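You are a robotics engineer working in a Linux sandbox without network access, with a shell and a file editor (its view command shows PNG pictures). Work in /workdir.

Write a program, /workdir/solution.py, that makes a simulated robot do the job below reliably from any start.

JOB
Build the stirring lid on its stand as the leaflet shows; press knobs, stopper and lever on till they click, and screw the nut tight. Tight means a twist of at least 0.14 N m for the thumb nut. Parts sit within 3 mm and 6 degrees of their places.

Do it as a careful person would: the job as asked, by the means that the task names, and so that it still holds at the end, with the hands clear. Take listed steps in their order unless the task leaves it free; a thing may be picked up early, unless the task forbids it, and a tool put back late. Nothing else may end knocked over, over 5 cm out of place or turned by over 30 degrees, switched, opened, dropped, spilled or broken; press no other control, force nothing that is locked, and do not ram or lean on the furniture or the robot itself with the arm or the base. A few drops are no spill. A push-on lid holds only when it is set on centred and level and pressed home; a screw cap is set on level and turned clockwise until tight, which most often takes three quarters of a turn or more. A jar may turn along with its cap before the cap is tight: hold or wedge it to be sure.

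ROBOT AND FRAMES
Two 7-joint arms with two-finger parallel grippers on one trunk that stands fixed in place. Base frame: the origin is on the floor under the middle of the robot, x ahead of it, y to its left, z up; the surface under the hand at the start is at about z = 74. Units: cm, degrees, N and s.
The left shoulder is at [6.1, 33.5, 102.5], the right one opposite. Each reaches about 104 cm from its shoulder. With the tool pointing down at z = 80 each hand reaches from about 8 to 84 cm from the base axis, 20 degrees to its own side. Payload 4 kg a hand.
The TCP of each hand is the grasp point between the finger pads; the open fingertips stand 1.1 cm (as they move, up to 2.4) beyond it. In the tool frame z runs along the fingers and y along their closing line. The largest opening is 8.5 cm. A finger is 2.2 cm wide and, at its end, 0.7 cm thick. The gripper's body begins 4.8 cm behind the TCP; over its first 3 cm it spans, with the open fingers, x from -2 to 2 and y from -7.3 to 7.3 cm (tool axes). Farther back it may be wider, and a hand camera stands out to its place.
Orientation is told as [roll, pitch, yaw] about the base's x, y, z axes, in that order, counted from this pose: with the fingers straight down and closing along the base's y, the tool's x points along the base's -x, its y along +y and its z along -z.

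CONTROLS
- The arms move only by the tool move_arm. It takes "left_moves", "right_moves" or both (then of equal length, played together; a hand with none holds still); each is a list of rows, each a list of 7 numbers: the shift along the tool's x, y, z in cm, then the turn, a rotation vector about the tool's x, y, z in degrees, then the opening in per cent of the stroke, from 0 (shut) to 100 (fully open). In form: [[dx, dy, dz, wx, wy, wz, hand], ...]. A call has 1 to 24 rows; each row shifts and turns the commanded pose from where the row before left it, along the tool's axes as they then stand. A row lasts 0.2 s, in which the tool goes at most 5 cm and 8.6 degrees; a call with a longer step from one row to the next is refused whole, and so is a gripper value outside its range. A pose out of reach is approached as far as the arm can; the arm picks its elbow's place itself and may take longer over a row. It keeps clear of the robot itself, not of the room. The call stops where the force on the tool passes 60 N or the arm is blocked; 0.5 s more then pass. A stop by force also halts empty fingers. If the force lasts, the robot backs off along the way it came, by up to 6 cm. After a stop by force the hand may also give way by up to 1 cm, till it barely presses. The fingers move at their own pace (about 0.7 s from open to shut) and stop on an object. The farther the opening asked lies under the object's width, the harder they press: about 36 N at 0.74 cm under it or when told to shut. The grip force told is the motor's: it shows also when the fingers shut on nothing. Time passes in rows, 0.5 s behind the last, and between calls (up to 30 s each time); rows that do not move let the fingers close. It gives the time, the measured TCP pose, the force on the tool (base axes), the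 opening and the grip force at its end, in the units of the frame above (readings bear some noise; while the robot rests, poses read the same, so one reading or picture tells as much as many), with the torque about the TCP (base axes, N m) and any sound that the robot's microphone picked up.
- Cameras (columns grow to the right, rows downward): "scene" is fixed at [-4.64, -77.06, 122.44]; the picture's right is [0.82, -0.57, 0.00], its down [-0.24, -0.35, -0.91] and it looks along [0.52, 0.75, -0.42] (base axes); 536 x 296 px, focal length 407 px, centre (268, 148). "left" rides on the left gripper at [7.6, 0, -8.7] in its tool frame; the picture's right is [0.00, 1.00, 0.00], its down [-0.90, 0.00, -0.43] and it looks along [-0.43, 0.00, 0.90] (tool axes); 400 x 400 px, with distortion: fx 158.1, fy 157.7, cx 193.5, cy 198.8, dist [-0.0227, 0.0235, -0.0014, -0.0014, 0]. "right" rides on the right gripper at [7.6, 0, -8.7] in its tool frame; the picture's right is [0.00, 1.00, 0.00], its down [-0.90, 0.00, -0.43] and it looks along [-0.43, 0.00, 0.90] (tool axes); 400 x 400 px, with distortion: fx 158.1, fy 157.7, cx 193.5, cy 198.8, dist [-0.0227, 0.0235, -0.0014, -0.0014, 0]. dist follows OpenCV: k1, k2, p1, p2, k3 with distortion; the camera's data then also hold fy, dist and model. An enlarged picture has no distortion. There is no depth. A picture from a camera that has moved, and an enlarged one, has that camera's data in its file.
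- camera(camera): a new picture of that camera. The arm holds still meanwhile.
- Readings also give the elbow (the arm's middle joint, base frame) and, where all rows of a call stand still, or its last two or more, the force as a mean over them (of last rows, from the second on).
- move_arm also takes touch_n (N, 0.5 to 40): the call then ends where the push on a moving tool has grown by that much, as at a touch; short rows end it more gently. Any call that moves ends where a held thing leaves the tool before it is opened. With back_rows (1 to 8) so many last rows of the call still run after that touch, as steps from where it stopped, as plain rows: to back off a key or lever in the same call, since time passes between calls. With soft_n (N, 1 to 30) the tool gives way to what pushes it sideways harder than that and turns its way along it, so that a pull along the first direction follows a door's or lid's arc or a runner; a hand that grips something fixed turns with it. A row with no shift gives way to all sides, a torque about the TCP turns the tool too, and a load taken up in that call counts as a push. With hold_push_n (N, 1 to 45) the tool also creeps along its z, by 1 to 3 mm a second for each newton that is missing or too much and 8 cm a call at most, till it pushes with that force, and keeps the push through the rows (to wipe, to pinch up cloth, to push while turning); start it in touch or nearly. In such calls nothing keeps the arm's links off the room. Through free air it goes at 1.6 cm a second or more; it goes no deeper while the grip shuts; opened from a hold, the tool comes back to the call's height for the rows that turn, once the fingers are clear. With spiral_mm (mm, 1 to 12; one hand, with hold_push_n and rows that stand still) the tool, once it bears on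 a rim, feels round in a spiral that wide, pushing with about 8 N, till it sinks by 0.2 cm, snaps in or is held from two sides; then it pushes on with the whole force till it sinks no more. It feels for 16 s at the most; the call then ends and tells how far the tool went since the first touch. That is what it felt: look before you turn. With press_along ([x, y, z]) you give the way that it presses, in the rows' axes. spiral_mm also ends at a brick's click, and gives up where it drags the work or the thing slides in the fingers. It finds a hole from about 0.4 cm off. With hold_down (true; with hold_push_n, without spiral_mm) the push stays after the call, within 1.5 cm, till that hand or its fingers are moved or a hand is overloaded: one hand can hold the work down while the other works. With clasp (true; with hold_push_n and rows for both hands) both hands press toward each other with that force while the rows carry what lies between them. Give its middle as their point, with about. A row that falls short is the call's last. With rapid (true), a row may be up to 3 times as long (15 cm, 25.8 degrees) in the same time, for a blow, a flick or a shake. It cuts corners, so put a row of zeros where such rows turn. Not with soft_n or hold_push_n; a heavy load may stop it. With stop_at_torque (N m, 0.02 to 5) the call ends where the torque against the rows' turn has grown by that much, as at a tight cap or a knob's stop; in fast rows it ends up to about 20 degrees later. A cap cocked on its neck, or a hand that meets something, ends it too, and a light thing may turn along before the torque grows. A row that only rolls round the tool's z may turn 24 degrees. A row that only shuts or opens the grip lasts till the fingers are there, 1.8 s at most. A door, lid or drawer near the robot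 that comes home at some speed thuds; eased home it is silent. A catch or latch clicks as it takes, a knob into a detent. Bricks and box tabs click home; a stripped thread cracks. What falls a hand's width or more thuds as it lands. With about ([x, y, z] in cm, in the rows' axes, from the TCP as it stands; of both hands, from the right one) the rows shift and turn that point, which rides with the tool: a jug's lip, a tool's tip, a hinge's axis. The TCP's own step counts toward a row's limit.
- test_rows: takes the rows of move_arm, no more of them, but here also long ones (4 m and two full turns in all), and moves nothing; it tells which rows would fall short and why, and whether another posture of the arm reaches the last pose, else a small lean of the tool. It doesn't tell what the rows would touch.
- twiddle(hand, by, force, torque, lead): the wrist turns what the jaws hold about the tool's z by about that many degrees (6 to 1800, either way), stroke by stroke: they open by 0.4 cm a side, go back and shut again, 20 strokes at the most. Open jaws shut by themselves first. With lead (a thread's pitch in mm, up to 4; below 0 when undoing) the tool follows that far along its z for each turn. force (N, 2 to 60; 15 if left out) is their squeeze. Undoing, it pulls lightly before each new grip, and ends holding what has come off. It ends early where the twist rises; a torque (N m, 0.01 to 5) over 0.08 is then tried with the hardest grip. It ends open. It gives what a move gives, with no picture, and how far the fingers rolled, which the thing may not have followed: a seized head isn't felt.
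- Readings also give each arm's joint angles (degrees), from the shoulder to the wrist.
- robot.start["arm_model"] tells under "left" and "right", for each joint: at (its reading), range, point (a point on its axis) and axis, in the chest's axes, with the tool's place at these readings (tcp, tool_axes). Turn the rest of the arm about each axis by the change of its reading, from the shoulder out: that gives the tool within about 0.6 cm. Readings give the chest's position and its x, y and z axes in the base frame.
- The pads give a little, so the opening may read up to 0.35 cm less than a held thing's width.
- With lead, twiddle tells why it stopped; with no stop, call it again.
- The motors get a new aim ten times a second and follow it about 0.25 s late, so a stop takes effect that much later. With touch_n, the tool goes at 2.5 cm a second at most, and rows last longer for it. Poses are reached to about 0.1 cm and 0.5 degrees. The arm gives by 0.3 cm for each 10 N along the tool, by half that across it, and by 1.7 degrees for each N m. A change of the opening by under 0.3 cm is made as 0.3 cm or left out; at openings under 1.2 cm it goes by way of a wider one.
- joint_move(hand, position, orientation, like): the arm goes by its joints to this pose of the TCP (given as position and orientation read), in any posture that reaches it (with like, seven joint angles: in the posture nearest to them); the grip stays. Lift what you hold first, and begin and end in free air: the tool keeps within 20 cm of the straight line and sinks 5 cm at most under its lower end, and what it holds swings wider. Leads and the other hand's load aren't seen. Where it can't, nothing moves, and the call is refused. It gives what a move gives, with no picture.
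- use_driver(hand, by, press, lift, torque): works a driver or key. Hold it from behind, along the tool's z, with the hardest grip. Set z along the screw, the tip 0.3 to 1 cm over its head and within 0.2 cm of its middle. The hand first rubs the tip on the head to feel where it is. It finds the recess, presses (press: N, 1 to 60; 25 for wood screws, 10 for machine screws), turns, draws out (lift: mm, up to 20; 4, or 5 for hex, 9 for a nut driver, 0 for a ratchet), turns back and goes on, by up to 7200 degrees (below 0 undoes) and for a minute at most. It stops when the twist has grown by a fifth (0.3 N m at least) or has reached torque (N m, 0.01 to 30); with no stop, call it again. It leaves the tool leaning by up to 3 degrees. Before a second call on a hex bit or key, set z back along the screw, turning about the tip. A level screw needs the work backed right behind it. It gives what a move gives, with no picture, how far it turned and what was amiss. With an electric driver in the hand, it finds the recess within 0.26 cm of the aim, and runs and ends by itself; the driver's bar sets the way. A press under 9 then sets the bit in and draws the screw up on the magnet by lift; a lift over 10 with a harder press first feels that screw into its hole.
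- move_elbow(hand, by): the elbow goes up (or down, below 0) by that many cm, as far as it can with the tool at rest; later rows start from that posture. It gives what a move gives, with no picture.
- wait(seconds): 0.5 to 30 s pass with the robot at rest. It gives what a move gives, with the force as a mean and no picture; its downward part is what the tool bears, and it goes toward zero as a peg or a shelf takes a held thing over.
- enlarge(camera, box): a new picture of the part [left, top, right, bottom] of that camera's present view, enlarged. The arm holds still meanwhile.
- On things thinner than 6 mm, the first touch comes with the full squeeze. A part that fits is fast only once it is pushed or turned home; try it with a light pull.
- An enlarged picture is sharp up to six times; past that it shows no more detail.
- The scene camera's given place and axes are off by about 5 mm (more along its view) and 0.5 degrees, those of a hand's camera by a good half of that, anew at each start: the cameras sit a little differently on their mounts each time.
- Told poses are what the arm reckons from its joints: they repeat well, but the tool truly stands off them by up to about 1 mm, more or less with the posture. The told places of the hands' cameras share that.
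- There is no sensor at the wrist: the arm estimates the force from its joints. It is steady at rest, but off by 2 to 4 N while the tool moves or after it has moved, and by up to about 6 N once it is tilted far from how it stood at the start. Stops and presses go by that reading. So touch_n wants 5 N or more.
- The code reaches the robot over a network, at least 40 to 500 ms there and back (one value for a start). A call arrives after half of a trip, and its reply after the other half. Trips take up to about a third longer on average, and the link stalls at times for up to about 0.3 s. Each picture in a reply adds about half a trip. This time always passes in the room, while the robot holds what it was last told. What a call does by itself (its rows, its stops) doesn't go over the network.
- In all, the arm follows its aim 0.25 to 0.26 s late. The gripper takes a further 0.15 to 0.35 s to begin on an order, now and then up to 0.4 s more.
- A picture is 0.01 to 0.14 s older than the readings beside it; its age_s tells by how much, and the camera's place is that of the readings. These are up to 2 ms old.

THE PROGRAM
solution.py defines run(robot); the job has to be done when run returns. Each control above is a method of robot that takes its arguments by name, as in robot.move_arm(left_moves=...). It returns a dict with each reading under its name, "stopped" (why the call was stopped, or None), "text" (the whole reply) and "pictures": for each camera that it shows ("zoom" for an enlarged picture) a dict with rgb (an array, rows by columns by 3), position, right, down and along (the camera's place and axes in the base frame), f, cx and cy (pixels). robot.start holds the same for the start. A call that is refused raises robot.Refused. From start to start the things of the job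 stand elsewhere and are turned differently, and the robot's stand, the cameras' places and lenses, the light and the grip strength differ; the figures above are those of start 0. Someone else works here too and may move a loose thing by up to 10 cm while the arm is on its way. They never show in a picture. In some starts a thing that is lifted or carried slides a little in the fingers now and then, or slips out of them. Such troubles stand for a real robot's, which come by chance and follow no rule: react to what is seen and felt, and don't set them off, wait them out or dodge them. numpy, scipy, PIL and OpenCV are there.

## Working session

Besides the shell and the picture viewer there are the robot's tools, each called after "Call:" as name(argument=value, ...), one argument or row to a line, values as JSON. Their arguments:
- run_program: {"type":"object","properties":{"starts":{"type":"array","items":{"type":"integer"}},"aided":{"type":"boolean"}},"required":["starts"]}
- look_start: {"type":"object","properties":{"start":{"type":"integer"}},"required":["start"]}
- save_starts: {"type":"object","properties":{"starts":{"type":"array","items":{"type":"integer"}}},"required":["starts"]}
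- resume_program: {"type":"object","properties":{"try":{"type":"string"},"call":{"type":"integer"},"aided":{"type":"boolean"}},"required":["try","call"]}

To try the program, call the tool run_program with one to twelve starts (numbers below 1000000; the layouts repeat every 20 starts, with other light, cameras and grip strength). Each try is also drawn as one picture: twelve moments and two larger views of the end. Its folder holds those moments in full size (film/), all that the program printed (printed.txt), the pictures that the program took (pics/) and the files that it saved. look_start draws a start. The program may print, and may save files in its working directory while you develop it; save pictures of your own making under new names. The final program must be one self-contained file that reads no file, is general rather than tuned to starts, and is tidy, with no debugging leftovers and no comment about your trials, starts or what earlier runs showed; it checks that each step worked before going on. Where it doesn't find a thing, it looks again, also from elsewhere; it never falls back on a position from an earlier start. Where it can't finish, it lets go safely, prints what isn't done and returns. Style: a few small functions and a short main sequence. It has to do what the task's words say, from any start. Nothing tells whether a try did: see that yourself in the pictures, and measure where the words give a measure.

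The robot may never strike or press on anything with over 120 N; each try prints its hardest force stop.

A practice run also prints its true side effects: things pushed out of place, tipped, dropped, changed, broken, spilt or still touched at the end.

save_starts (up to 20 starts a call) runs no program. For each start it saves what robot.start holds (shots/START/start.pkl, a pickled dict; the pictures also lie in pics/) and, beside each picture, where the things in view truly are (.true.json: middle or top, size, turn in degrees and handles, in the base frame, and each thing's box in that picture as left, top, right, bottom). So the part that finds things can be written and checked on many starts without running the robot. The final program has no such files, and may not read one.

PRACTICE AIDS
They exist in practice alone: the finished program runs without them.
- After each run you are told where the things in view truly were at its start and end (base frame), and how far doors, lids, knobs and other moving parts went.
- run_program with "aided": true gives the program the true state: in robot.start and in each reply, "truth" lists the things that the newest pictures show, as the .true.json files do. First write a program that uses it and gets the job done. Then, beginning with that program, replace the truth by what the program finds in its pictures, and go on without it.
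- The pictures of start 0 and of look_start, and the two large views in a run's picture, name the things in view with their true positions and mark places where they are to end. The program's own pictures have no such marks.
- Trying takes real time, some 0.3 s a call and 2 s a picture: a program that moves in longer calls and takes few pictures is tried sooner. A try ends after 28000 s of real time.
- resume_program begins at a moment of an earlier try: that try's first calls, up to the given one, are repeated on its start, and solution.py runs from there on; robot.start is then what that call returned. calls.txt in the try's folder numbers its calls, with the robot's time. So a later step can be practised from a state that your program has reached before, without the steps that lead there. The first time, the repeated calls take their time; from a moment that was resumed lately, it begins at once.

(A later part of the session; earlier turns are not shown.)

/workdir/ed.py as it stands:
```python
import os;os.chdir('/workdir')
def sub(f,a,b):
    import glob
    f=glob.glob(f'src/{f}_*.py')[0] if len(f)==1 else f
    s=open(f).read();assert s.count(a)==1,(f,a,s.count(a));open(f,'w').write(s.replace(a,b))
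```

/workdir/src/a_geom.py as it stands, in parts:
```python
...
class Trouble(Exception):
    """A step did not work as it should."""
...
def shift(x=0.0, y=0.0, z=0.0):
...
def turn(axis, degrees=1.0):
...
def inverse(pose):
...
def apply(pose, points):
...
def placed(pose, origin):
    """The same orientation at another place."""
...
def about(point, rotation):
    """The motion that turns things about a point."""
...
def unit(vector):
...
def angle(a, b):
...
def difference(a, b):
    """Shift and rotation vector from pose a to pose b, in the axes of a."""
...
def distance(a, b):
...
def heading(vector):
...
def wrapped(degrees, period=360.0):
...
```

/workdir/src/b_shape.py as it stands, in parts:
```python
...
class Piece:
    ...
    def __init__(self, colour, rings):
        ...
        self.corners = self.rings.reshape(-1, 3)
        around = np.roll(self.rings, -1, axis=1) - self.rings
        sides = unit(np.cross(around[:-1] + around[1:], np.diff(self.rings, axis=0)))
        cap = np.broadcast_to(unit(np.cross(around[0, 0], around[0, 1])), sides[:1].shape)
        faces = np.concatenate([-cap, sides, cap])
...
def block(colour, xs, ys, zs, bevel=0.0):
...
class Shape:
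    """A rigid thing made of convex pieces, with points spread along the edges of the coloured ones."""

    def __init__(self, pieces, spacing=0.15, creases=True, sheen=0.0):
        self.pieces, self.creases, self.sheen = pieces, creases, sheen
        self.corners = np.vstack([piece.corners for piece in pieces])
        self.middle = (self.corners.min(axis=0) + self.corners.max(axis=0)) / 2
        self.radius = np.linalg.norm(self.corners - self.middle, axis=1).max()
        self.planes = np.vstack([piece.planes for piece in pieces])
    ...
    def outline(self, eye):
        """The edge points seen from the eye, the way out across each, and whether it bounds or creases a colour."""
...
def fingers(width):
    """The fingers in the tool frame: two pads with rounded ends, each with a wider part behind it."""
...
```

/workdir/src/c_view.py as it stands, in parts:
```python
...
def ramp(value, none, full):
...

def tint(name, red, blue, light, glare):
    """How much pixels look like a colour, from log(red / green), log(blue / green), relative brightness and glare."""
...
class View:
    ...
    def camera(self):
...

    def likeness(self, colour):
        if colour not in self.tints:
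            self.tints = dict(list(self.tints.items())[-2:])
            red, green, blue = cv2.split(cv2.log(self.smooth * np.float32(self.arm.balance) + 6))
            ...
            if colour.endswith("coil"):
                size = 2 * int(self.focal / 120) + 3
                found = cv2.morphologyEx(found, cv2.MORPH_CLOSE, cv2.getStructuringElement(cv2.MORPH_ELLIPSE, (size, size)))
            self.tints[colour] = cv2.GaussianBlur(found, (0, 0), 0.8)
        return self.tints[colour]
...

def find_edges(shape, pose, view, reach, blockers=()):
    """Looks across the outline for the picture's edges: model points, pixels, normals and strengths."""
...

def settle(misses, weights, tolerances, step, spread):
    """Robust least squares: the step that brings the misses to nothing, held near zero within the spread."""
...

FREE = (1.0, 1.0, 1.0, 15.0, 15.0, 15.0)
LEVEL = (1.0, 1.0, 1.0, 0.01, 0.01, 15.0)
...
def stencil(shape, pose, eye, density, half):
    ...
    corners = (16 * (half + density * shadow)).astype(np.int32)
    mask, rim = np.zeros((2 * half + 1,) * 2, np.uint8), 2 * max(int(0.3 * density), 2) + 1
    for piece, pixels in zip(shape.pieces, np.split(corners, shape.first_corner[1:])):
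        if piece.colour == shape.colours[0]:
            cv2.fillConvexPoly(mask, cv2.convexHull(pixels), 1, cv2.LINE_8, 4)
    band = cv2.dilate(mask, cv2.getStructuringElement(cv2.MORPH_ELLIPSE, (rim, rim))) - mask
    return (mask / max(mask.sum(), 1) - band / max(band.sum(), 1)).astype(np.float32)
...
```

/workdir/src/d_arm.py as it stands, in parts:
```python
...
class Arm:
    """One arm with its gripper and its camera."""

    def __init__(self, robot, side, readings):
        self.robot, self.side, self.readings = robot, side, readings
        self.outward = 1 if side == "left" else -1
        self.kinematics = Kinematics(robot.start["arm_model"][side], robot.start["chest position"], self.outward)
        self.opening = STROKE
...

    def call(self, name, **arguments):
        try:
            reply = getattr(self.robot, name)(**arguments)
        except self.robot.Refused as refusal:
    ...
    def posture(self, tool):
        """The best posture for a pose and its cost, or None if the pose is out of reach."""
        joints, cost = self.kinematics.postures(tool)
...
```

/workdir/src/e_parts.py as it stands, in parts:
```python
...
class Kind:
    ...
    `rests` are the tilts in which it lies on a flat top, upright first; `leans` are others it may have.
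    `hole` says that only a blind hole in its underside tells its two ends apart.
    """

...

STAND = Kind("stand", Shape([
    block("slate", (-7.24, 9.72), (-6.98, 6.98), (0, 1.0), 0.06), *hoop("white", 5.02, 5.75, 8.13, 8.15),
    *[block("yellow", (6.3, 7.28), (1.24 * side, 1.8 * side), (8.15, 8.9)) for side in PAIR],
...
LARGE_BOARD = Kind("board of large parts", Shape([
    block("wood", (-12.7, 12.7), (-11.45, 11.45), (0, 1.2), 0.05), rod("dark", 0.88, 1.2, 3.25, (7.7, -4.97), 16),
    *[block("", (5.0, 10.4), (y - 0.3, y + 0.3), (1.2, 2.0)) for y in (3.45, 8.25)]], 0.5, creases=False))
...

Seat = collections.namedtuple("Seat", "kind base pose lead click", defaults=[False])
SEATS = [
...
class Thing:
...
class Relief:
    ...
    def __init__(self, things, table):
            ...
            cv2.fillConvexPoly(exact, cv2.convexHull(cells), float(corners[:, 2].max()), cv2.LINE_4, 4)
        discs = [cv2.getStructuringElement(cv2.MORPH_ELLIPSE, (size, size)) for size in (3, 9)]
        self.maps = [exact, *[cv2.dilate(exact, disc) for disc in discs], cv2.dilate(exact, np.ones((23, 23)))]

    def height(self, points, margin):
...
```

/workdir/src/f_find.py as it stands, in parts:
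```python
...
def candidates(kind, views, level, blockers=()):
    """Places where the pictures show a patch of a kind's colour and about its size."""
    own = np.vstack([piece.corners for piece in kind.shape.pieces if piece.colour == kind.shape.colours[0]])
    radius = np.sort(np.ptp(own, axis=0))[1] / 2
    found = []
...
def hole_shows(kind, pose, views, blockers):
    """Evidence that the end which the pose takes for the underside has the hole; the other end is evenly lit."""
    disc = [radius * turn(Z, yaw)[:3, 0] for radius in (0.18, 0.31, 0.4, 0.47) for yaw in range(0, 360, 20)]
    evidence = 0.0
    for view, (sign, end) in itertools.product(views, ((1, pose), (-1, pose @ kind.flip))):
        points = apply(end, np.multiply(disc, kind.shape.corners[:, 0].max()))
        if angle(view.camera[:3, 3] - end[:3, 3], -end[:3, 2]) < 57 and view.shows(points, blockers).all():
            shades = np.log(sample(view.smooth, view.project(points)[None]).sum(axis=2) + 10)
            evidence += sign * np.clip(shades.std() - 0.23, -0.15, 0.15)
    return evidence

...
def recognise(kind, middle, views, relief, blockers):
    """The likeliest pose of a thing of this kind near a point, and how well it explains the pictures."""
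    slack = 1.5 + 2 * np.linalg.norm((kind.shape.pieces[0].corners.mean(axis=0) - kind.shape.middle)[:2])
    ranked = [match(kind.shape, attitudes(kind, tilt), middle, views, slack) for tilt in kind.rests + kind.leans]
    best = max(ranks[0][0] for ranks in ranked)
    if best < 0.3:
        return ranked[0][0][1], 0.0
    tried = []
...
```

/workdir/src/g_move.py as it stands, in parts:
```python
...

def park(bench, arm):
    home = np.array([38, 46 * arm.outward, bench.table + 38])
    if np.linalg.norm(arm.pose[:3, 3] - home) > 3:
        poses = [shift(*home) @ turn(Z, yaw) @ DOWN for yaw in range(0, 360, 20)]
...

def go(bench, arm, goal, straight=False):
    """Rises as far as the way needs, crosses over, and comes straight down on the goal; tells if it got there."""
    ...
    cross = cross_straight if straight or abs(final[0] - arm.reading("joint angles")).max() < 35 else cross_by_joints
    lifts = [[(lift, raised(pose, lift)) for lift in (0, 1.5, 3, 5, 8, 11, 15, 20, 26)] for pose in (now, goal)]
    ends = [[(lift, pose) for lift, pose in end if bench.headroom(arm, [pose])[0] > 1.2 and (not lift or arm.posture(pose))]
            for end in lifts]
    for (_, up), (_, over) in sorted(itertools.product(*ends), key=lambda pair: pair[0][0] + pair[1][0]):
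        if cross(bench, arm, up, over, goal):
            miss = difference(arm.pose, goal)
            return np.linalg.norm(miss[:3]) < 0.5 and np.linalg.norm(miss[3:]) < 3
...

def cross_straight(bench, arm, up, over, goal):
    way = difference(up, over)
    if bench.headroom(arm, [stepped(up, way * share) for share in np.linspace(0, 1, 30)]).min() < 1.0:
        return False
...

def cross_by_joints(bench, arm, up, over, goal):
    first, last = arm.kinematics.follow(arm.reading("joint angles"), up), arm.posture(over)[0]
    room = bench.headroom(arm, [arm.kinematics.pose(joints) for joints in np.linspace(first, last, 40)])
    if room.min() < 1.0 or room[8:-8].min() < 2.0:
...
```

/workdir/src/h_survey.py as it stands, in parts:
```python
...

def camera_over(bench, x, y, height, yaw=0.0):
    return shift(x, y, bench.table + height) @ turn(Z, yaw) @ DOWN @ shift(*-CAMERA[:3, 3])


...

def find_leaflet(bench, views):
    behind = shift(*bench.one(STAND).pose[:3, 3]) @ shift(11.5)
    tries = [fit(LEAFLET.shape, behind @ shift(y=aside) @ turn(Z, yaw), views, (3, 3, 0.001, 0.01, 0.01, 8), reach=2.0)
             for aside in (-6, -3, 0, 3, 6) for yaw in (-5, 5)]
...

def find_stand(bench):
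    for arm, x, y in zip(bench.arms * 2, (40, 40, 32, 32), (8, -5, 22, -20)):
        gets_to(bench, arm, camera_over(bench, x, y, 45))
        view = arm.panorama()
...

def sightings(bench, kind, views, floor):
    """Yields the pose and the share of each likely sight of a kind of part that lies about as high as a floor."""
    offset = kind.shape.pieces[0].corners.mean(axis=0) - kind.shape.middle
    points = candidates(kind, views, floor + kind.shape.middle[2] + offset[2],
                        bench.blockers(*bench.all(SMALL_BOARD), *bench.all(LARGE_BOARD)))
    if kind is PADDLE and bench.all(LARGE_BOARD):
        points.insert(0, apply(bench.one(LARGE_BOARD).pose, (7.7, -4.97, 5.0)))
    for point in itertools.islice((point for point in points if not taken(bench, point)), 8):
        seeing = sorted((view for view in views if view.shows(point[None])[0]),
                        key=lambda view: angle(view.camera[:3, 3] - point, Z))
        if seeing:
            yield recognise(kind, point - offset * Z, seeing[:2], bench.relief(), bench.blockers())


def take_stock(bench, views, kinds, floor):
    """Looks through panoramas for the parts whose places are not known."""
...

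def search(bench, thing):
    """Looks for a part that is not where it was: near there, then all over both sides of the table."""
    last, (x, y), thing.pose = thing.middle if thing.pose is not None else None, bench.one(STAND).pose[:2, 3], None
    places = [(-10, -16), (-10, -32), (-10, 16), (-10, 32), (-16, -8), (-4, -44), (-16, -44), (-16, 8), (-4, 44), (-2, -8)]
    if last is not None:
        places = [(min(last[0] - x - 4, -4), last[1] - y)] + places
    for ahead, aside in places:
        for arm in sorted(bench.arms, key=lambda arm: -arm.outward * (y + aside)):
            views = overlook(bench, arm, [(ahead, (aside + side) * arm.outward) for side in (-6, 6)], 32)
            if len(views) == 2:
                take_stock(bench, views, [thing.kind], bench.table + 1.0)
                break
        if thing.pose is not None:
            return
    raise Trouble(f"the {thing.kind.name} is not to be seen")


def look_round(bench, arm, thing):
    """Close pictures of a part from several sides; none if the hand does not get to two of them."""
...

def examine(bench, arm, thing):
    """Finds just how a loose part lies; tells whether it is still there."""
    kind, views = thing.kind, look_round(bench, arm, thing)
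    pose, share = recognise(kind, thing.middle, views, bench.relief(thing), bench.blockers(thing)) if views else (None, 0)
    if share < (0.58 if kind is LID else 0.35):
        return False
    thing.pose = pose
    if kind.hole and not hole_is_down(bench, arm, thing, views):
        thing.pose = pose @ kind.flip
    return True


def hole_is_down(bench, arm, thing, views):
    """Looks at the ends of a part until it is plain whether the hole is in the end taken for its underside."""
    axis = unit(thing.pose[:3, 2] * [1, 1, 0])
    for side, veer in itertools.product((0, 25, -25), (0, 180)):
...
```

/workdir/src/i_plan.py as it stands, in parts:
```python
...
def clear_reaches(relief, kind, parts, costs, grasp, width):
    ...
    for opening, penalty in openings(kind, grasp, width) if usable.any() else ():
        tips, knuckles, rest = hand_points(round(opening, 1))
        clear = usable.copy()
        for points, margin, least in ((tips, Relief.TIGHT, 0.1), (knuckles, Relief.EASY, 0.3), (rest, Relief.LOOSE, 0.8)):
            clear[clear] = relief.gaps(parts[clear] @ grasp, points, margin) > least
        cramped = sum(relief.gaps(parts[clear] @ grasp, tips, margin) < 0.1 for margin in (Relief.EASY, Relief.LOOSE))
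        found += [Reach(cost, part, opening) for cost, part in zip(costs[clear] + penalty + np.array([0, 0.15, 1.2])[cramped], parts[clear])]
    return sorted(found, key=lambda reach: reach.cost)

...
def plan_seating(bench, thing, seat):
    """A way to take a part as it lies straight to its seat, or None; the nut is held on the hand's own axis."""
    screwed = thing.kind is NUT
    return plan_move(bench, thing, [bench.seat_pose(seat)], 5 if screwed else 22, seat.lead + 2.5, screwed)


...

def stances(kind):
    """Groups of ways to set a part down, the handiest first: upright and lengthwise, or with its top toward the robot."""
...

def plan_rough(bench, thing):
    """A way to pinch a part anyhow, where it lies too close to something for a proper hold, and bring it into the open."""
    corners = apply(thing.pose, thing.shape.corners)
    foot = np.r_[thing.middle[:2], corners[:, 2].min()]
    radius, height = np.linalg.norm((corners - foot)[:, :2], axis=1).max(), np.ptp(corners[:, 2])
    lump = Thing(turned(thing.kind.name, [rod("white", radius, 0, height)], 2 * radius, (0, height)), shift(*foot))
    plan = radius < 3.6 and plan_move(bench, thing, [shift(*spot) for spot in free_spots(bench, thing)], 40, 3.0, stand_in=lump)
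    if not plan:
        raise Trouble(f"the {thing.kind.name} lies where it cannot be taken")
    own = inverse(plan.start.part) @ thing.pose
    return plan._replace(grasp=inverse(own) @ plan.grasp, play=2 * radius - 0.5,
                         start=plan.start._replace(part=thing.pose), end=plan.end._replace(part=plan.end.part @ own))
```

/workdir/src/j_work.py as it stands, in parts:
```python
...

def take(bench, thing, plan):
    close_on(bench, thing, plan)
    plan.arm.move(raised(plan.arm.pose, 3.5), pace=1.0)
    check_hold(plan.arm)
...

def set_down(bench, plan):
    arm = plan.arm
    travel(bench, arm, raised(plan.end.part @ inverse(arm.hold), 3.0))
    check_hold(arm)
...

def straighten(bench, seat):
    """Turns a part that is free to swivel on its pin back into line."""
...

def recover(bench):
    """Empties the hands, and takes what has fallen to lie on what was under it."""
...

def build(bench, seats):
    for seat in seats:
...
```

```bash
cd /workdir && awk 'length>120 {print FILENAME":"FNR": "length": "$0}' src/*.py | cut -c5-175; python3 - <<'E'
import ast,glob,re
src=''.join(open(f).read() for f in sorted(glob.glob('/workdir/src/*.py')))
t=ast.parse(src)
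names=[n.name for n in ast.walk(t) if isinstance(n,(ast.FunctionDef,ast.ClassDef))]
print([n for n in set(names) if len(re.findall(r'\b'+n+r'\b',src))<2])
print([(n.name,n.end_lineno-n.lineno+1) for n in ast.walk(t) if isinstance(n,ast.FunctionDef) and n.end_lineno-n.lineno>19])
print('nodoc',[n.name for n in t.body if isinstance(n,ast.FunctionDef) and not ast.get_docstring(n)])
E
```

```text
b_shape.py:18: 121:         rising = np.concatenate([self.rings[:-1], np.diff(self.rings, axis=0), np.roll(sides, 1, axis=1), sides], axis=2)
b_shape.py:45: 121:     levels = [(bevel, bottom), (0, bottom + bevel), (0, top - bevel), (bevel, top)] if bevel else [(0, bottom), (0, top)]
b_shape.py:101: 124:         outward *= np.where((outward * faces[np.arange(len(index)), facing.argmin(axis=1)]).sum(axis=1) < 0, -1, 1)[:, None]
c_view.py:83: 124:                 found = cv2.morphologyEx(found, cv2.MORPH_CLOSE, cv2.getStructuringElement(cv2.MORPH_ELLIPSE, (size, size)))
c_view.py:103: 122:     normals *= np.sign(((view.project(points + 0.01 * outward @ pose[:3, :3].T) - pixels) * normals).sum(axis=1))[:, None]
c_view.py:139: 121:     """Finds the step for which place(step) lays each (shape, view) on the picture's edges, and the share that agrees."""
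c_view.py:154: 124:         step = settle(misses, strength * 60 / np.maximum(np.repeat(counts, counts), 40), tolerances, step, np.array(spread))
c_view.py:198: 125:     """Slides a shape's silhouettes over the pictures, laid flat at its height; gives (score, pose) pairs, the best first."""
c_view.py:210: 126:             _, score, _, spot = cv2.minMaxLoc(cv2.matchTemplate(like, stencil(shape, pose, eye, density, half), cv2.TM_CCORR))
d_arm.py:28: 129:         moves = [about(point, turn(unit(axis), change)) for point, axis, change in zip(self.points, self.axes, joints - self.at)]
d_arm.py:154: 126:         if not len(joints) or any(distance(tool, pose) < 4 and abs(tool - pose)[:3, :3].max() < 0.3 for pose in self.shunned):
e_parts.py:62: 121:     block("", (1.96, 4.96), (7.2, 8.4), (1.2, 1.9)), block("", (7.77, 9.15), (-5, -4), (1.2, 2.4))], 0.5, creases=False))
e_parts.py:71: 121:     lathe("steel", (0.4, 12.6), (0.4, 13.3), (0.3, 13.5), sides=16), rod("", 0.39, 0, 12.7, sides=16)], 0.15, sheen=0.3),
e_parts.py:146: 124:     tips = [((-1.1, half, tip - 3.75), (1.1, half + 0.68, tip)), ((-0.8, half, tip - 3.75), (0.8, half + 1.35, tip - 0.45))]
e_parts.py:148: 125:     rest = [((-2.0, 0, -10.0), (2.0, 7.3, -4.5)), ((-5.2, 0, -13.0), (3.8, 3.8, -7.9)), ((3.8, 0, -11.7), (10.2, 2.0, -7.9)),
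e_parts.py:184: 122:         return self.maps[margin][np.clip(cells[..., 1], 0, self.SIZE[0] - 1), np.clip(cells[..., 0], 0, self.SIZE[1] - 1)]
f_find.py:16: 121:         like = cv2.resize(view.likeness(kind.shape.colours[0]), None, fx=shrink, fy=shrink, interpolation=cv2.INTER_AREA)
f_find.py:74: 129:     shades = [np.log(sample(view.smooth, view.project(point + grid @ view.camera[:3, :3].T)).sum(axis=2) + 10) for view in views]
g_move.py:5: 125: TOOL_TURNS = np.array([turn(Z, yaw) @ turn(Y, pitch) @ DOWN for yaw in range(0, 360, 15) for pitch in (0, -15, 15, -30, 30)])
g_move.py:87: 124:     ends = [[(lift, pose) for lift, pose in end if bench.headroom(arm, [pose])[0] > 1.2 and (not lift or arm.posture(pose))]
g_move.py:130: 126:         turning = np.linalg.norm(difference(arm.pose, tool)[3:]) if yaw is None else abs(wrapped(heading(-tool[:3, 0]) - yaw))
h_survey.py:11: 123:     grid = np.stack(np.meshgrid(np.arange(15, 80, 0.25), np.arange(-70, 70, 0.25), level, indexing="ij"), axis=-1)[:, :, 0]
h_survey.py:32: 121:                 found.append(fit(kind.shape, pose, views, np.multiply(SLIDING, 2), reach=1.5, blockers=bench.blockers()))
h_survey.py:71: 124:     for yaw, lean in ((0, (0, -0.5)), (0, (0, 0.5)), (45, (-0.5, 0)), (90, (-0.3, 0)), (165, (0.1, 0)), (270, (-0.3, 0.1))):
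h_survey.py:189: 123:     places = [(-10, -16), (-10, -32), (-10, 16), (-10, 32), (-16, -8), (-4, -44), (-16, -44), (-16, 8), (-4, 44), (-2, -8)]
h_survey.py:215: 122:     pose, share = recognise(kind, thing.middle, views, bench.relief(thing), bench.blockers(thing)) if views else (None, 0)
i_plan.py:13: 122:     beyond, aside = np.array(list(itertools.product([*np.arange(-0.3, 0.75, 0.1), 1.0, 1.5], np.arange(-0.9, 1, 0.15)))).T
i_plan.py:26: 130:         costs.append(cost[good] + 0.8 * (width != kind.grips[0][2]) + 0.3 * np.linalg.norm(np.subtract(middle, kind.grips[0][0])))
i_plan.py:56: 122:         for points, margin, least in ((tips, Relief.TIGHT, 0.1), (knuckles, Relief.EASY, 0.3), (rest, Relief.LOOSE, 0.8)):
i_plan.py:59: 141:         found += [Reach(cost, part, opening) for cost, part in zip(costs[clear] + penalty + np.array([0, 0.15, 1.2])[cramped], parts[clear])]
i_plan.py:79: 121:     """The best way to take a part and bring it to one of some poses, with the hand leaning no more than so far there."""
i_plan.py:87: 122:     _, first, facing = np.unique(tools[:, :3, :3].round(3).reshape(-1, 9), axis=0, return_index=True, return_inverse=True)
i_plan.py:120: 122:     """Groups of ways to set a part down, the handiest first: upright and lengthwise, or with its top toward the robot."""
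i_plan.py:133: 130:         goals = [placed(pose, spot - apply(pose, kind.shape.middle) * [1, 1, 0] - apply(pose, kind.shape.corners)[:, 2].min() * Z)
i_plan.py:142: 123:     """A way to pinch a part anyhow, where it lies too close to something for a proper hold, and bring it into the open."""
i_plan.py:147: 128:     plan = radius < 3.6 and plan_move(bench, thing, [shift(*spot) for spot in free_spots(bench, thing)], 40, 3.0, stand_in=lump)
j_work.py:78: 123:     tries = [(pose, max(0.45, before + 0.15)), refit(kind.shape, pose, [view], (0.5, 0.05, 0.005, 0.05, 0.2, 0.05), pivot)]
j_work.py:81: 126:             tries.append(fit(kind.shape, about(middle, turn(axis, degrees)) @ pose, [view], (0.5, 0.05, 0.1, 3, 3, 3), pivot))
j_work.py:333: 127:               ", ".join(thing.kind.name for thing in bench.things if thing.kind not in FIXTURES and not thing.fitted) or "all")
['run']
[('find_edges', 33), ('plan_move', 24), ('close_on', 25), ('insert', 29), ('postures', 27)]
nodoc ['shift', 'turn', 'frame', 'inverse', 'apply', 'unit', 'angle', 'stepped', 'distance', 'heading', 'wrapped', 'rod', 'prism', 'block', 'beam', 'hoop', 'ramp', 'sample', 'euler_zyz', 'pin', 'radial_grips', 'raised', 'park', 'travel', 'cross_straight', 'cross_by_joints', 'camera_over', 'find_leaflet', 'find_stand', 'take', 'set_down', 'build', 'run']
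```

```bash
cd /workdir && cp -r src bak/src_023 && cat > e1.py <<'E'
from ed import sub
# ---- shapes
sub('b','''        rising = np.concatenate([self.rings[:-1], np.diff(self.rings, axis=0), np.roll(sides, 1, axis=1), sides], axis=2)
''','''        rising = np.concatenate([self.rings[:-1], upward, np.roll(sides, 1, axis=1), sides], axis=2)
''')
sub('b','''        around = np.roll(self.rings, -1, axis=1) - self.rings
        sides = unit(np.cross(around[:-1] + around[1:], np.diff(self.rings, axis=0)))
''','''        around, upward = np.roll(self.rings, -1, axis=1) - self.rings, np.diff(self.rings, axis=0)
        sides = unit(np.cross(around[:-1] + around[1:], upward))
''')
sub('b','''    levels = [(bevel, bottom), (0, bottom + bevel), (0, top - bevel), (bevel, top)] if bevel else [(0, bottom), (0, top)]
''','''    levels = [(bevel, bottom), *([(0, bottom + bevel), (0, top - bevel)] if bevel else []), (bevel, top)]
''')
sub('b','''        outward *= np.where((outward * faces[np.arange(len(index)), facing.argmin(axis=1)]).sum(axis=1) < 0, -1, 1)[:, None]
''','''        averted = faces[np.arange(len(index)), facing.argmin(axis=1)]
        outward[(outward * averted).sum(axis=1) < 0] *= -1
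''')
sub('b','''    """A rigid thing made of convex pieces, with points spread along the edges of the coloured ones."""
''','''    """A rigid thing made of convex pieces, with points spread along the edges of the coloured ones.

    `creases` says whether edges within one colour show; `sheen` how squarely a shiny face must be seen to show its colour.
    """
''')
# ---- seeing
sub('c','''def tint(name''','''def disc(size):
    return cv2.getStructuringElement(cv2.MORPH_ELLIPSE, (size, size))


def tint(name''')
sub('c','''                size = 2 * int(self.focal / 120) + 3
                found = cv2.morphologyEx(found, cv2.MORPH_CLOSE, cv2.getStructuringElement(cv2.MORPH_ELLIPSE, (size, size)))
''','''                found = cv2.morphologyEx(found, cv2.MORPH_CLOSE, disc(2 * int(self.focal / 120) + 3))
''')
sub('c','''    def likeness(self, colour):
''','''    def likeness(self, colour):
        """A map of how much each pixel looks like a colour; the last few maps are kept."""
''')
s=open('src/c_view.py').read()
i=s.index('def find_edges(');j=s.index('def settle(')
s=s[:i]+'''def shades(view, points):
    """The logarithm of the brightness at a grid of points."""
    return np.log(sample(view.smooth, view.project(points)).sum(axis=2) + 10)


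def drawn_outline(shape, pose, view, blockers):
    """The outline as a picture should show it: edge points, pixels, outward normals, and which bound or crease."""
    index, outward, bounds, creases = shape.outline(apply(inverse(pose), view.camera[:3, 3]))
    keep = view.shows(apply(pose, shape.points[index]), blockers, shape is fingers(view.width))
    index, outward = index[keep], outward[keep]
    pixels, ahead, beside = (view.project(apply(pose, shape.points[index] + 0.01 * way))
                             for way in (0, shape.tangents[index], outward))
    normals = unit(ahead - pixels)[:, ::-1] * [1, -1]
    normals *= np.sign(((beside - pixels) * normals).sum(axis=1))[:, None]
    return index, pixels, normals, bounds[keep], creases[keep]


def edge_profiles(view, colours, across, normals, bounds, creases):
    """Along lines of pixels across an outline: how steeply the picture changes, and how well the colours fit an edge."""
    like = np.zeros(across.shape[:2])
    for colour in set(colours):
        like[colours == colour] = sample(view.likeness(colour), across[colours == colour])
    beside = 1.2 * normals[:, None, ::-1] * [1, -1]
    profile = sum(sample(view.smooth, across + side * beside) for side in (-1, 0, 1)) / 3
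    slope = np.linalg.norm(profile[:, 4:-2] - profile[:, 2:-4], axis=2)
    if colours[0].endswith("coil"):
        slope = 60 * np.clip(like[:, 2:-4] - like[:, 4:-2], 0, None)
    drop = np.clip(like[:, :-6] + like[:, 1:-5] - like[:, 5:-1] - like[:, 6:], 0, None) / 2
    return slope, drop * bounds[:, None] + 0.45 * np.sqrt(like[:, :-6] * like[:, 6:]) * creases[:, None]


def find_edges(shape, pose, view, reach, blockers=()):
    """Looks across the outline for the picture's edges: model points, pixels, normals and strengths."""
    index, pixels, normals, bounds, creases = drawn_outline(shape, pose, view, blockers)
    if not len(index):
        return np.zeros((0, 3)), pixels, pixels, np.zeros(0)
    reach = max(reach * view.scale(apply(pose, shape.points[index].mean(axis=0))), 2.5)
    steps = np.arange(-int(reach) - 4, int(reach) + 5)
    across = pixels[:, None] + steps[:, None] * normals[:, None]
    slope, drop = edge_profiles(view, shape.point_colours[index], across, normals, bounds, creases)
    score = np.sqrt(slope) * drop * np.exp(-0.5 * (steps[3:-3] / reach) ** 2)
    peaks = (slope[:, 1:-1] >= slope[:, :-2]) & (slope[:, 1:-1] > slope[:, 2:])
    rows, best = np.arange(len(index)), (score[:, 1:-1] * peaks).argmax(axis=1) + 1
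    before, peak, after = (slope[rows, best + side] for side in (-1, 0, 1))
    offset = steps[3:-3][best] + np.clip(0.5 * (before - after) / np.minimum(before - 2 * peak + after, -1e-6), -1, 1)
    strength = ramp(drop[rows, best], 0.05, 0.4) * ramp(peak, 2, 8) * peaks[rows, best - 1]
    return shape.points[index], pixels + offset[:, None] * normals, normals, strength


'''+s[j:]
open('src/c_view.py','w').write(s)
sub('c','''    """Finds the step for which place(step) lays each (shape, view) on the picture's edges, and the share that agrees."""
''','''    """Finds the step for which place(step) lays each (shape, view) on the edges seen, and the share that agrees."""
''')
sub('c','''        step = settle(misses, strength * 60 / np.maximum(np.repeat(counts, counts), 40), tolerances, step, np.array(spread))
''','''        weights = strength * 60 / np.maximum(np.repeat(counts, counts), 40)
        step = settle(misses, weights, tolerances, step, np.array(spread))
''')
sub('c','''FREE = (1.0''','''# How far a fit may move a thing: along x, y and z, and about them.
FREE = (1.0''')
sub('c','''    mask, rim = np.zeros((2 * half + 1,) * 2, np.uint8), 2 * max(int(0.3 * density), 2) + 1
''','''    mask = np.zeros((2 * half + 1,) * 2, np.uint8)
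''')
sub('c','''cv2.dilate(mask, cv2.getStructuringElement(cv2.MORPH_ELLIPSE, (rim, rim))) - mask''','''cv2.dilate(mask, disc(2 * max(int(0.3 * density), 2) + 1)) - mask''')
sub('c','''    """Slides a shape's silhouettes over the pictures, laid flat at its height; gives (score, pose) pairs, the best first."""
''','''    """Slides a shape's silhouettes over the pictures, laid flat at its height; gives (score, pose) pairs, best first."""
''')
sub('c','''            _, score, _, spot = cv2.minMaxLoc(cv2.matchTemplate(like, stencil(shape, pose, eye, density, half), cv2.TM_CCORR))
''','''            scores = cv2.matchTemplate(like, stencil(shape, pose, eye, density, half), cv2.TM_CCORR)
            _, score, _, spot = cv2.minMaxLoc(scores)
''')
# ---- arms
sub('d','''        moves = [about(point, turn(unit(axis), change)) for point, axis, change in zip(self.points, self.axes, joints - self.at)]
        return list(itertools.accumulate(moves, np.matmul))
''','''        turns = map(turn, unit(self.axes), joints - self.at)
        return list(itertools.accumulate(map(about, self.points, turns), np.matmul))
''')
sub('d','''        if not len(joints) or any(distance(tool, pose) < 4 and abs(tool - pose)[:3, :3].max() < 0.3 for pose in self.shunned):
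''','''        failed = any(distance(tool, pose) < 4 and abs(tool - pose)[:3, :3].max() < 0.3 for pose in self.shunned)
        if failed or not len(joints):
''')
sub('d','''    """One arm with its gripper and its camera."""
''','''    """One arm with its gripper and its camera.

    `mount`, `skew` and `balance` correct the camera's told place, the hand's told axes and the colours.
    `held` is the thing in the fingers and `hold` its pose in the tool frame; `shunned` are poses that did not work.
    """
''')
sub('d','''        """The best posture for a pose and its cost, or None if the pose is out of reach."""''','''        """The best posture for a pose and its cost, or None if the pose is out of reach or shunned."""''')
sub('d','''    def call(self, name, **arguments):
''','''    def call(self, name, **arguments):
        """Uses one of the robot's controls, and takes note of the readings, of clicks and of a slip."""
''')
s=open('src/d_arm.py').read().rstrip('\n')+'\n';open('src/d_arm.py','w').write(s)
# ---- parts
sub('e','''    block("", (1.96, 4.96), (7.2, 8.4), (1.2, 1.9)), block("", (7.77, 9.15), (-5, -4), (1.2, 2.4))], 0.5, creases=False))
''','''    block("", (1.96, 4.96), (7.2, 8.4), (1.2, 1.9)), block("", (7.77, 9.15), (-5, -4), (1.2, 2.4))],
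    0.5, creases=False))
''')
sub('e','''rod("dark", 0.88, 1.2, 3.25, (7.7, -4.97), 16)''','''rod("dark", 0.88, 1.2, 3.25, PADDLE_HOLDER, 16)''')
sub('e','''
STAND = Kind(''','''PADDLE_HOLDER = (7.7, -4.97)

STAND = Kind(''')
sub('e','''rod("", 0.39, 0, 12.7, sides=16)], 0.15, sheen=0.3),
    spins=2,''','''rod("", 0.39, 0, 12.7, sides=16)],
    0.15, sheen=0.3), spins=2,''')
sub('e','''    tips = [((-1.1, half, tip - 3.75), (1.1, half + 0.68, tip)), ((-0.8, half, tip - 3.75), (0.8, half + 1.35, tip - 0.45))]
''','''    tips = [((-1.1, half, tip - 3.75), (1.1, half + 0.68, tip)),
            ((-0.8, half, tip - 3.75), (0.8, half + 1.35, tip - 0.45))]
''')
sub('e','''    rest = [((-2.0, 0, -10.0), (2.0, 7.3, -4.5)), ((-5.2, 0, -13.0), (3.8, 3.8, -7.9)), ((3.8, 0, -11.7), (10.2, 2.0, -7.9)),
            ((-4.5, 0, -17.0), (8.3, 4.5, -13.0)), ((-4.7, 0, -37.0), (4.7, 4.7, -17.0))]
''','''    rest = [((-2.0, 0, -10.0), (2.0, 7.3, -4.5)), ((-5.2, 0, -13.0), (3.8, 3.8, -7.9)),
            ((3.8, 0, -11.7), (10.2, 2.0, -7.9)), ((-4.5, 0, -17.0), (8.3, 4.5, -13.0)),
            ((-4.7, 0, -37.0), (4.7, 4.7, -17.0))]
''')
sub('e','''        discs = [cv2.getStructuringElement(cv2.MORPH_ELLIPSE, (size, size)) for size in (3, 9)]
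        self.maps = [exact, *[cv2.dilate(exact, disc) for disc in discs], cv2.dilate(exact, np.ones((23, 23)))]
''','''        self.maps = [exact, *[cv2.dilate(exact, margin) for margin in (disc(3), disc(9), np.ones((23, 23)))]]
''')
sub('e','''        return self.maps[margin][np.clip(cells[..., 1], 0, self.SIZE[0] - 1), np.clip(cells[..., 0], 0, self.SIZE[1] - 1)]
''','''        rows, columns = np.clip(cells[..., 1], 0, self.SIZE[0] - 1), np.clip(cells[..., 0], 0, self.SIZE[1] - 1)
        return self.maps[margin][rows, columns]
''')
sub('e','''    `hole` says that''','''    `stands` are the tilts in which the hand may set it down. `hole` says that''')
sub('e',''' `hole` says that only a blind hole in its underside tells its two ends apart.''','''
    `hole` says that only a blind hole in its underside tells its two ends apart.''')
sub('e','''Seat = collections''','''# The leaflet's steps in their order: a part, what it goes on, its pose there, and how far it slides down to it.
Seat = collections''')
# ---- telling things
sub('f','''        like = cv2.resize(view.likeness(kind.shape.colours[0]), None, fx=shrink, fy=shrink, interpolation=cv2.INTER_AREA)
''','''        like = cv2.resize(view.likeness(colour), None, fx=shrink, fy=shrink, interpolation=cv2.INTER_AREA)
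''')
sub('f','''    own = np.vstack([piece.corners for piece in kind.shape.pieces if piece.colour == kind.shape.colours[0]])
''','''    colour = kind.shape.colours[0]
    own = np.vstack([piece.corners for piece in kind.shape.pieces if piece.colour == colour])
''')
sub('f','''    disc = [radius * turn''','''    rings = [radius * turn''')
sub('f','np.multiply(disc, kind','np.multiply(rings, kind')
sub('f','''            shades = np.log(sample(view.smooth, view.project(points)[None]).sum(axis=2) + 10)
            evidence += sign * np.clip(shades.std() - 0.23, -0.15, 0.15)
''','''            evidence += sign * np.clip(shades(view, points[None]).std() - 0.23, -0.15, 0.15)
''')
sub('f','''    shades = [np.log(sample(view.smooth, view.project(point + grid @ view.camera[:3, :3].T)).sum(axis=2) + 10) for view in views]
    return np.mean([np.std(shade - cv2.GaussianBlur(shade, (0, 0), 2)) for shade in shades])
''','''    patches = [shades(view, point + grid @ view.camera[:3, :3].T) for view in views]
    return np.mean([np.std(patch - cv2.GaussianBlur(patch, (0, 0), 2)) for patch in patches])
''')
sub('f','''    slack = 1.5 + 2 * np.linalg.norm((kind.shape.pieces[0].corners.mean(axis=0) - kind.shape.middle)[:2])
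    ranked = [match(kind.shape, attitudes(kind, tilt), middle, views, slack) for tilt in kind.rests + kind.leans]
''','''    ranked = [match(kind.shape, attitudes(kind, tilt), middle, views,
                    slack=max(1.5, 2.5 * np.linalg.norm(tilt[:2, :3] @ kind.shape.patch)))
              for tilt in kind.rests + kind.leans]
''')
sub('b','''        self.radius = np''','''        self.patch = pieces[0].corners.mean(axis=0) - self.middle
        self.radius = np''')
sub('b','''    `creases` says whether edges within one colour show; `sheen` how squarely a shiny face must be seen to show its colour.
''','''    The first piece is the plainest patch of colour; `patch` leads from the middle to it. `creases` says whether
    edges within one colour show, and `sheen` how squarely a shiny face must be seen to show its own colour.
''')
# ---- moving
sub('g','''TOOL_TURNS = np.array([turn(Z, yaw) @ turn(Y, pitch) @ DOWN for yaw in range(0, 360, 15) for pitch in (0, -15, 15, -30, 30)])
''','''TOOL_TURNS = np.array([turn(Z, yaw) @ turn(Y, pitch) @ DOWN
                       for yaw in range(0, 360, 15) for pitch in (0, -15, 15, -30, 30)])
''')
sub('g','''    lifts = [[(lift, raised(pose, lift)) for lift in (0, 1.5, 3, 5, 8, 11, 15, 20, 26)] for pose in (now, goal)]
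    ends = [[(lift, pose) for lift, pose in end if bench.headroom(arm, [pose])[0] > 1.2 and (not lift or arm.posture(pose))]
            for end in lifts]
    for (_, up), (_, over) in sorted(itertools.product(*ends), key=lambda pair: pair[0][0] + pair[1][0]):
        if cross(bench, arm, up, over, goal):
''','''    lifts = itertools.product(clear_lifts(bench, arm, now), clear_lifts(bench, arm, goal))
    for up, over in sorted(lifts, key=sum):
        if cross(bench, arm, raised(now, up), raised(goal, over), goal):
''')
sub('g','''def go(bench''','''def clear_lifts(bench, arm, pose):
    """The heights over a pose that a hand can reach and at which it is clear of everything."""
    return [lift for lift in (0, 1.5, 3, 5, 8, 11, 15, 20, 26)
            if bench.headroom(arm, [raised(pose, lift)])[0] > 1.2 and (not lift or arm.posture(raised(pose, lift)))]


def go(bench''')
sub('g','''def cross_straight(bench, arm, up, over, goal):
''','''def cross_straight(bench, arm, up, over, goal):
    """Goes up, over and down to a goal in straight lines; tells whether that way was clear."""
''')
sub('g','''def cross_by_joints(bench, arm, up, over, goal):
''','''def cross_by_joints(bench, arm, up, over, goal):
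    """Goes up, swings over by the joints in short stages, and comes down; tells whether that way was clear."""
''')
sub('g','''def park(bench, arm):
''','''def park(bench, arm):
    """Brings a hand high up on its own side."""
''')
sub('g','''        turning = np.linalg.norm(difference(arm.pose, tool)[3:]) if yaw is None else abs(wrapped(heading(-tool[:3, 0]) - yaw))
''','''        turning = np.linalg.norm(difference(arm.pose, tool)[3:] if yaw is None else wrapped(heading(-tool[:3, 0]) - yaw))
''')
# ---- surveying
sub('h','''    grid = np.stack(np.meshgrid(np.arange(15, 80, 0.25), np.arange(-70, 70, 0.25), level, indexing="ij"), axis=-1)[:, :, 0]
''','''    ticks = np.arange(15, 80, 0.25), np.arange(-70, 70, 0.25)
    grid = np.stack(np.meshgrid(*ticks, level, indexing="ij"), axis=-1)[:, :, 0]
''')
sub('h','''                found.append(fit(kind.shape, pose, views, np.multiply(SLIDING, 2), reach=1.5, blockers=bench.blockers()))
''','''                found.append(fit(kind.shape, pose, views, np.multiply(SLIDING, 2), None, 1.5, bench.blockers()))
''')
sub('h','''    for yaw, lean in ((0, (0, -0.5)), (0, (0, 0.5)), (45, (-0.5, 0)), (90, (-0.3, 0)), (165, (0.1, 0)), (270, (-0.3, 0.1))):
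''','''    for yaw, *lean in ((0, 0, -0.5), (0, 0, 0.5), (45, -0.5, 0), (90, -0.3, 0), (165, 0.1, 0), (270, -0.3, 0.1)):
''')
sub('h','''def find_leaflet(bench, views):
''','''def find_leaflet(bench, views):
    """Finds the leaflet behind the stand, so that the hands keep off it."""
''')
sub('h','''def find_stand(bench):
''','''def find_stand(bench):
    """Looks for the stand from one place after another."""
''')
sub('h','''def camera_over(bench, x, y, height, yaw=0.0):
''','''def camera_over(bench, x, y, height, yaw=0.0):
    """The pose of a hand, fingers down, that has its camera at a height over a spot of the table."""
''')
s=open('src/h_survey.py').read()
def cut(a,b,new):
    global s
    i=s.index(a);j=s.index(b,i) if b else len(s);s=s[:i]+new+s[j:]
cut('def sightings(','def take_stock','''def sightings(bench, kind, views, floor):
    """Yields the pose and the share of each likely sight of a kind of part that lies about as high as a floor."""
    rise, blockers = kind.shape.patch * Z, bench.blockers(*bench.all(SMALL_BOARD), *bench.all(LARGE_BOARD))
    spots = [(point, point - rise) for point in candidates(kind, views, floor + kind.shape.middle[2] + rise[2], blockers)]
    if kind is PADDLE:
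        in_holder = [apply(board.pose, (*PADDLE_HOLDER, 8.0)) for board in bench.all(LARGE_BOARD)]
        spots = [(point, point) for point in in_holder + candidates(kind, views, floor, blockers)[:4]] + spots
    for point, middle in itertools.islice((spot for spot in spots if not taken(bench, spot[0])), 8):
        seeing = sorted((view for view in views if view.shows(point[None])[0]),
                        key=lambda view: angle(view.camera[:3, 3] - point, Z))
        if seeing:
            yield recognise(kind, middle, seeing[:2], bench.relief(), bench.blockers())


''')
cut('def search(','def look_round','''def search(bench, thing):
    """Looks for a part that is not where it was: near there, all over both sides of the table, and on the lid."""
    x, y = bench.one(STAND).pose[:2, 3]
    near = [] if thing.pose is None else [(min(thing.middle[0] - x - 4, -4), thing.middle[1] - y)]
    thing.pose = None
    for ahead, aside in near + LOOKOUTS:
        for arm in sorted(bench.arms, key=lambda arm: -arm.outward * (y + aside)):
            views = overlook(bench, arm, [(ahead, (aside + side) * arm.outward) for side in (-6, 6)], 32)
            if len(views) == 2:
                for floor in (1.0, 9.2) if (ahead, aside) == LOOKOUTS[-1] else (1.0,):
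                    take_stock(bench, views, [thing.kind], bench.table + floor)
                break
        if thing.pose is not None:
            return
    raise Trouble(f"the {thing.kind.name} is not to be seen")


''')
cut('def examine(','def hole_is_down','''def examine(bench, arm, thing):
    """Finds just how a loose part lies; tells whether it is still there."""
    kind, views = thing.kind, look_round(bench, arm, thing)
    if not views:
        return False
    pose, share = recognise(kind, thing.middle, views, bench.relief(thing), bench.blockers(thing))
    if share < (0.58 if kind is LID else 0.35):
        return False
    thing.pose = pose
    if kind.hole and not hole_is_down(bench, arm, thing, views):
        thing.pose = pose @ kind.flip
    return True


''')
open('src/h_survey.py','w').write(s)
sub('h','''def camera_over(''','''# Places to search from: how far ahead of the stand, and how far to its left.
LOOKOUTS = [(-10, -16), (-10, -32), (-10, 16), (-10, 32), (-16, -8), (-4, -44), (-16, -44), (-16, 8), (-4, 44), (-4, -2)]


def camera_over(''')
# ---- planning
sub('i','''    beyond, aside = np.array(list(itertools.product([*np.arange(-0.3, 0.75, 0.1), 1.0, 1.5], np.arange(-0.9, 1, 0.15)))).T
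''','''    depths = [*np.arange(-0.3, 0.75, 0.1), 1.0, 1.5]
    beyond, aside = np.array(list(itertools.product(depths, np.arange(-0.9, 1, 0.15)))).T
''')
sub('i','''        costs.append(cost[good] + 0.8 * (width != kind.grips[0][2]) + 0.3 * np.linalg.norm(np.subtract(middle, kind.grips[0][0])))
''','''        off_best = 0.8 * (width != kind.grips[0][2]) + 0.3 * np.linalg.norm(np.subtract(middle, kind.grips[0][0]))
        costs.append(cost[good] + off_best)
''')
sub('i','''        for points, margin, least in ((tips, Relief.TIGHT, 0.1), (knuckles, Relief.EASY, 0.3), (rest, Relief.LOOSE, 0.8)):
''','''        for points, margin, least in zip((tips, knuckles, rest), (Relief.TIGHT, Relief.EASY, Relief.LOOSE), (0.1, 0.3, 0.8)):
''')
sub('i','''        tips, knuckles, rest = hand_points(round(opening, 1))
        clear = usable.copy()
        for points, margin, least in zip((tips, knuckles, rest), (Relief.TIGHT, Relief.EASY, Relief.LOOSE), (0.1, 0.3, 0.8)):
''','''        hand, clear = hand_points(round(opening, 1)), usable.copy()
        for points, margin, least in zip(hand, (Relief.TIGHT, Relief.EASY, Relief.LOOSE), (0.1, 0.3, 0.8)):
''')
sub('i','''        cramped = sum(relief.gaps(parts[clear] @ grasp, tips, margin) < 0.1 for margin in (Relief.EASY, Relief.LOOSE))
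        found += [Reach(cost, part, opening) for cost, part in zip(costs[clear] + penalty + np.array([0, 0.15, 1.2])[cramped], parts[clear])]
''','''        cramped = sum(relief.gaps(parts[clear] @ grasp, hand[0], margin) < 0.1 for margin in (Relief.EASY, Relief.LOOSE))
        totals = costs[clear] + penalty + np.array([0, 0.15, 1.2])[cramped]
        found += [Reach(cost, part, opening) for cost, part in zip(totals, parts[clear])]
''')
sub('i','''    """The best way to take a part and bring it to one of some poses, with the hand leaning no more than so far there."""
''','''    """The best way to take a part to one of some poses, with the hand leaning no more than so far there, or None."""
''')
sub('i','''    _, first, facing = np.unique(tools[:, :3, :3].round(3).reshape(-1, 9), axis=0, return_index=True, return_inverse=True)
''','''    axes = tools[:, :3, :3].round(3).reshape(-1, 9)
    _, first, facing = np.unique(axes, axis=0, return_index=True, return_inverse=True)
''')
sub('i','''    screwed = thing.kind is NUT
    return plan_move(bench, thing, [bench.seat_pose(seat)], 5 if screwed else 22, seat.lead + 2.5, screwed)
''','''    lean = {NUT: 5, PADDLE: 32}.get(thing.kind, 22)
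    return plan_move(bench, thing, [bench.seat_pose(seat)], lean, seat.lead + 2.5, centred=thing.kind is NUT)
''')
sub('i','''    """Groups of ways to set a part down, the handiest first: upright and lengthwise, or with its top toward the robot."""
''','''    """Groups of ways to set a part down, the handiest first: upright, or else with its top toward the robot."""
''')
sub('i','''        goals = [placed(pose, spot - apply(pose, kind.shape.middle) * [1, 1, 0] - apply(pose, kind.shape.corners)[:, 2].min() * Z)
                 for pose in turns]
''','''        goals = [placed(pose, spot - foot(kind.shape, pose)) for pose in turns]
''')
sub('i','''def stances(kind):''','''def foot(shape, pose):
    """The point under a thing's middle that is as low as its lowest corner."""
    return np.r_[apply(pose, shape.middle)[:2], apply(pose, shape.corners)[:, 2].min()]


def stances(kind):''')
s=open('src/i_plan.py').read()
cut('def plan_rough(',None,'''def plan_rough(bench, thing):
    """A way to pinch a part anyhow and bring it into the open, where it lies too close to something for a proper hold."""
    base = foot(thing.shape, thing.pose)
    corners = apply(thing.pose, thing.shape.corners) - base
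    radius, height = np.linalg.norm(corners[:, :2], axis=1).max(), corners[:, 2].max()
    lump = Thing(turned(thing.kind.name, [rod("white", radius, 0, height)], 2 * radius, (0, height)), shift(*base))
    goals = [shift(*spot) for spot in free_spots(bench, thing)]
    plan = radius < 3.6 and plan_move(bench, thing, goals, 40, 3.0, stand_in=lump)
    if not plan:
        raise Trouble(f"the {thing.kind.name} lies where it cannot be taken")
    own = inverse(plan.start.part) @ thing.pose
    return plan._replace(grasp=inverse(own) @ plan.grasp, play=2 * radius - 0.5,
                         start=plan.start._replace(part=thing.pose), end=plan.end._replace(part=plan.end.part @ own))
''')
open('src/i_plan.py','w').write(s)
# ---- work
sub('j','''    tries = [(pose, max(0.45, before + 0.15)), refit(kind.shape, pose, [view], (0.5, 0.05, 0.005, 0.05, 0.2, 0.05), pivot)]
''','''    tries = [(pose, max(0.45, before + 0.15)),
             refit(kind.shape, pose, [view], (0.5, 0.05, 0.005, 0.05, 0.2, 0.05), pivot)]
''')
sub('j','''            tries.append(fit(kind.shape, about(middle, turn(axis, degrees)) @ pose, [view], (0.5, 0.05, 0.1, 3, 3, 3), pivot))
''','''            guess = about(middle, turn(axis, degrees)) @ pose
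            tries.append(fit(kind.shape, guess, [view], (0.5, 0.05, 0.1, 3, 3, 3), pivot))
''')
sub('j','''def set_down(bench, plan):
''','''def set_down(bench, plan):
    """Sets the part in hand on the table as planned."""
''')
sub('j','''def take(bench, thing, plan):
''','''def take(bench, thing, plan):
    """Grips a part, lifts it, and makes sure of the hold."""
''')
s=open('src/j_work.py').read()
cut('def straighten(','def recover','''def straighten(bench, kind):
    """Turns a part that is free to swivel on its pin back into line."""
    thing, goal = bench.one(kind), bench.seat_pose(next(seat for seat in SEATS if seat.kind is kind))
    for _ in range(5):
        views = look_round(bench, bench.arms[0], thing) or look_round(bench, bench.arms[1], thing)
        fits = [fit(thing.shape, goal @ turn(Z, yaw), views, SLIDING, blockers=bench.blockers(thing))
                for yaw in range(-90, 90, 10)]
        thing.pose = max(fits, key=lambda pair: pair[1])[0]
        askew = wrapped(heading(goal[:3, 0]) - heading(thing.pose[:3, 0]), 180)
        if abs(askew) < 2.5:
            return
        plan = plan_move(bench, thing, [goal], 22, 4.0)
        if not plan:
            break
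        with contextlib.suppress(Trouble):
            close_on(bench, thing, plan)
            plan.arm.release()
            plan.arm.move(about(goal[:3, 3], turn(Z, askew)) @ plan.arm.pose)
            let_go(plan.arm, plan.start.opening)
    print(f"The {kind.name} stands askew.")


''')
cut('def build(',None,'''def build(bench):
    """Goes through the leaflet's steps; the lever swivels until the link holds it, and the nut drags the bar round."""
    for seat in SEATS:
        install(bench, seat)
        if seat.kind is LEVER:
            straighten(bench, LEVER)
    straighten(bench, BAR)
    straighten(bench, LEVER)


def run(robot):
    bench = Bench(robot)
    try:
        survey(bench)
        build(bench)
    except Trouble as trouble:
        left = [thing.kind.name for thing in bench.things if thing.kind not in FIXTURES and not thing.fitted]
        print(f"Stopped, as {trouble}. Not fitted: {', '.join(left) or 'every part'}.")
    for arm in bench.arms:
        with contextlib.suppress(Trouble):
            park(bench, arm)
''')
open('src/j_work.py','w').write(s)
E
python3 e1.py && awk 'length>121 {print FILENAME":"FNR": "length": "$0}' src/*.py | cut -c5-175; sed -n '/^def insert/,/^def screw_down/p' src/j_work.py
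```

```text
h_survey.py:132: 122:     spots = [(point, point - rise) for point in candidates(kind, views, floor + kind.shape.middle[2] + rise[2], blockers)]
i_plan.py:149: 122:     """A way to pinch a part anyhow and bring it into the open, where it lies too close to something for a proper hold."""
def insert(bench, seat, plan):
    """Brings the part in hand over its seat and down on it, feeling for the way in."""
    arm = plan.arm
    spin = inverse(bench.seat_pose(seat)) @ plan.end.part

    def tool_at(height):
        return raised(bench.seat_pose(seat) @ spin @ inverse(arm.hold), height)

    def straight_to(height):
        return raised(arm.pose, tool_at(height)[2, 3] - arm.pose[2, 3])

    travel(bench, arm, tool_at(seat.lead + 2.5))
    entered, arm.clicks = max(seat.lead - 0.8, 0.0), 0
    for ahead in (0.0, 0.18, -0.18, 0.0):
        for height in (seat.lead + 0.6, seat.lead + 0.3):
            sight_base(bench, arm, seat)
            check_hold(arm)
            arm.move(tool_at(height) @ shift(ahead))
        short = lower(arm, tool_at(entered) @ shift(ahead), 0.15)
        if short > (0.95 if seat.kind is NUT else 0.33):
            press(arm, 8.0, spiral_mm=4.0)
            short = lower(arm, straight_to(entered), 0.15)
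        if short < 0.45 and seat.kind is not NUT:
            short = lower(arm, straight_to(0.0), 0.15)
        if short < (0.95 if seat.kind is NUT else 0.45) or (seat.click and arm.clicks):
            return
        arm.move(straight_to(seat.lead + 1.5), pace=0.5)
    arm.shunned.append(tool_at(0.0))
    raise Trouble(f"the {seat.kind.name} does not go down on its seat")


def screw_down(arm):
```

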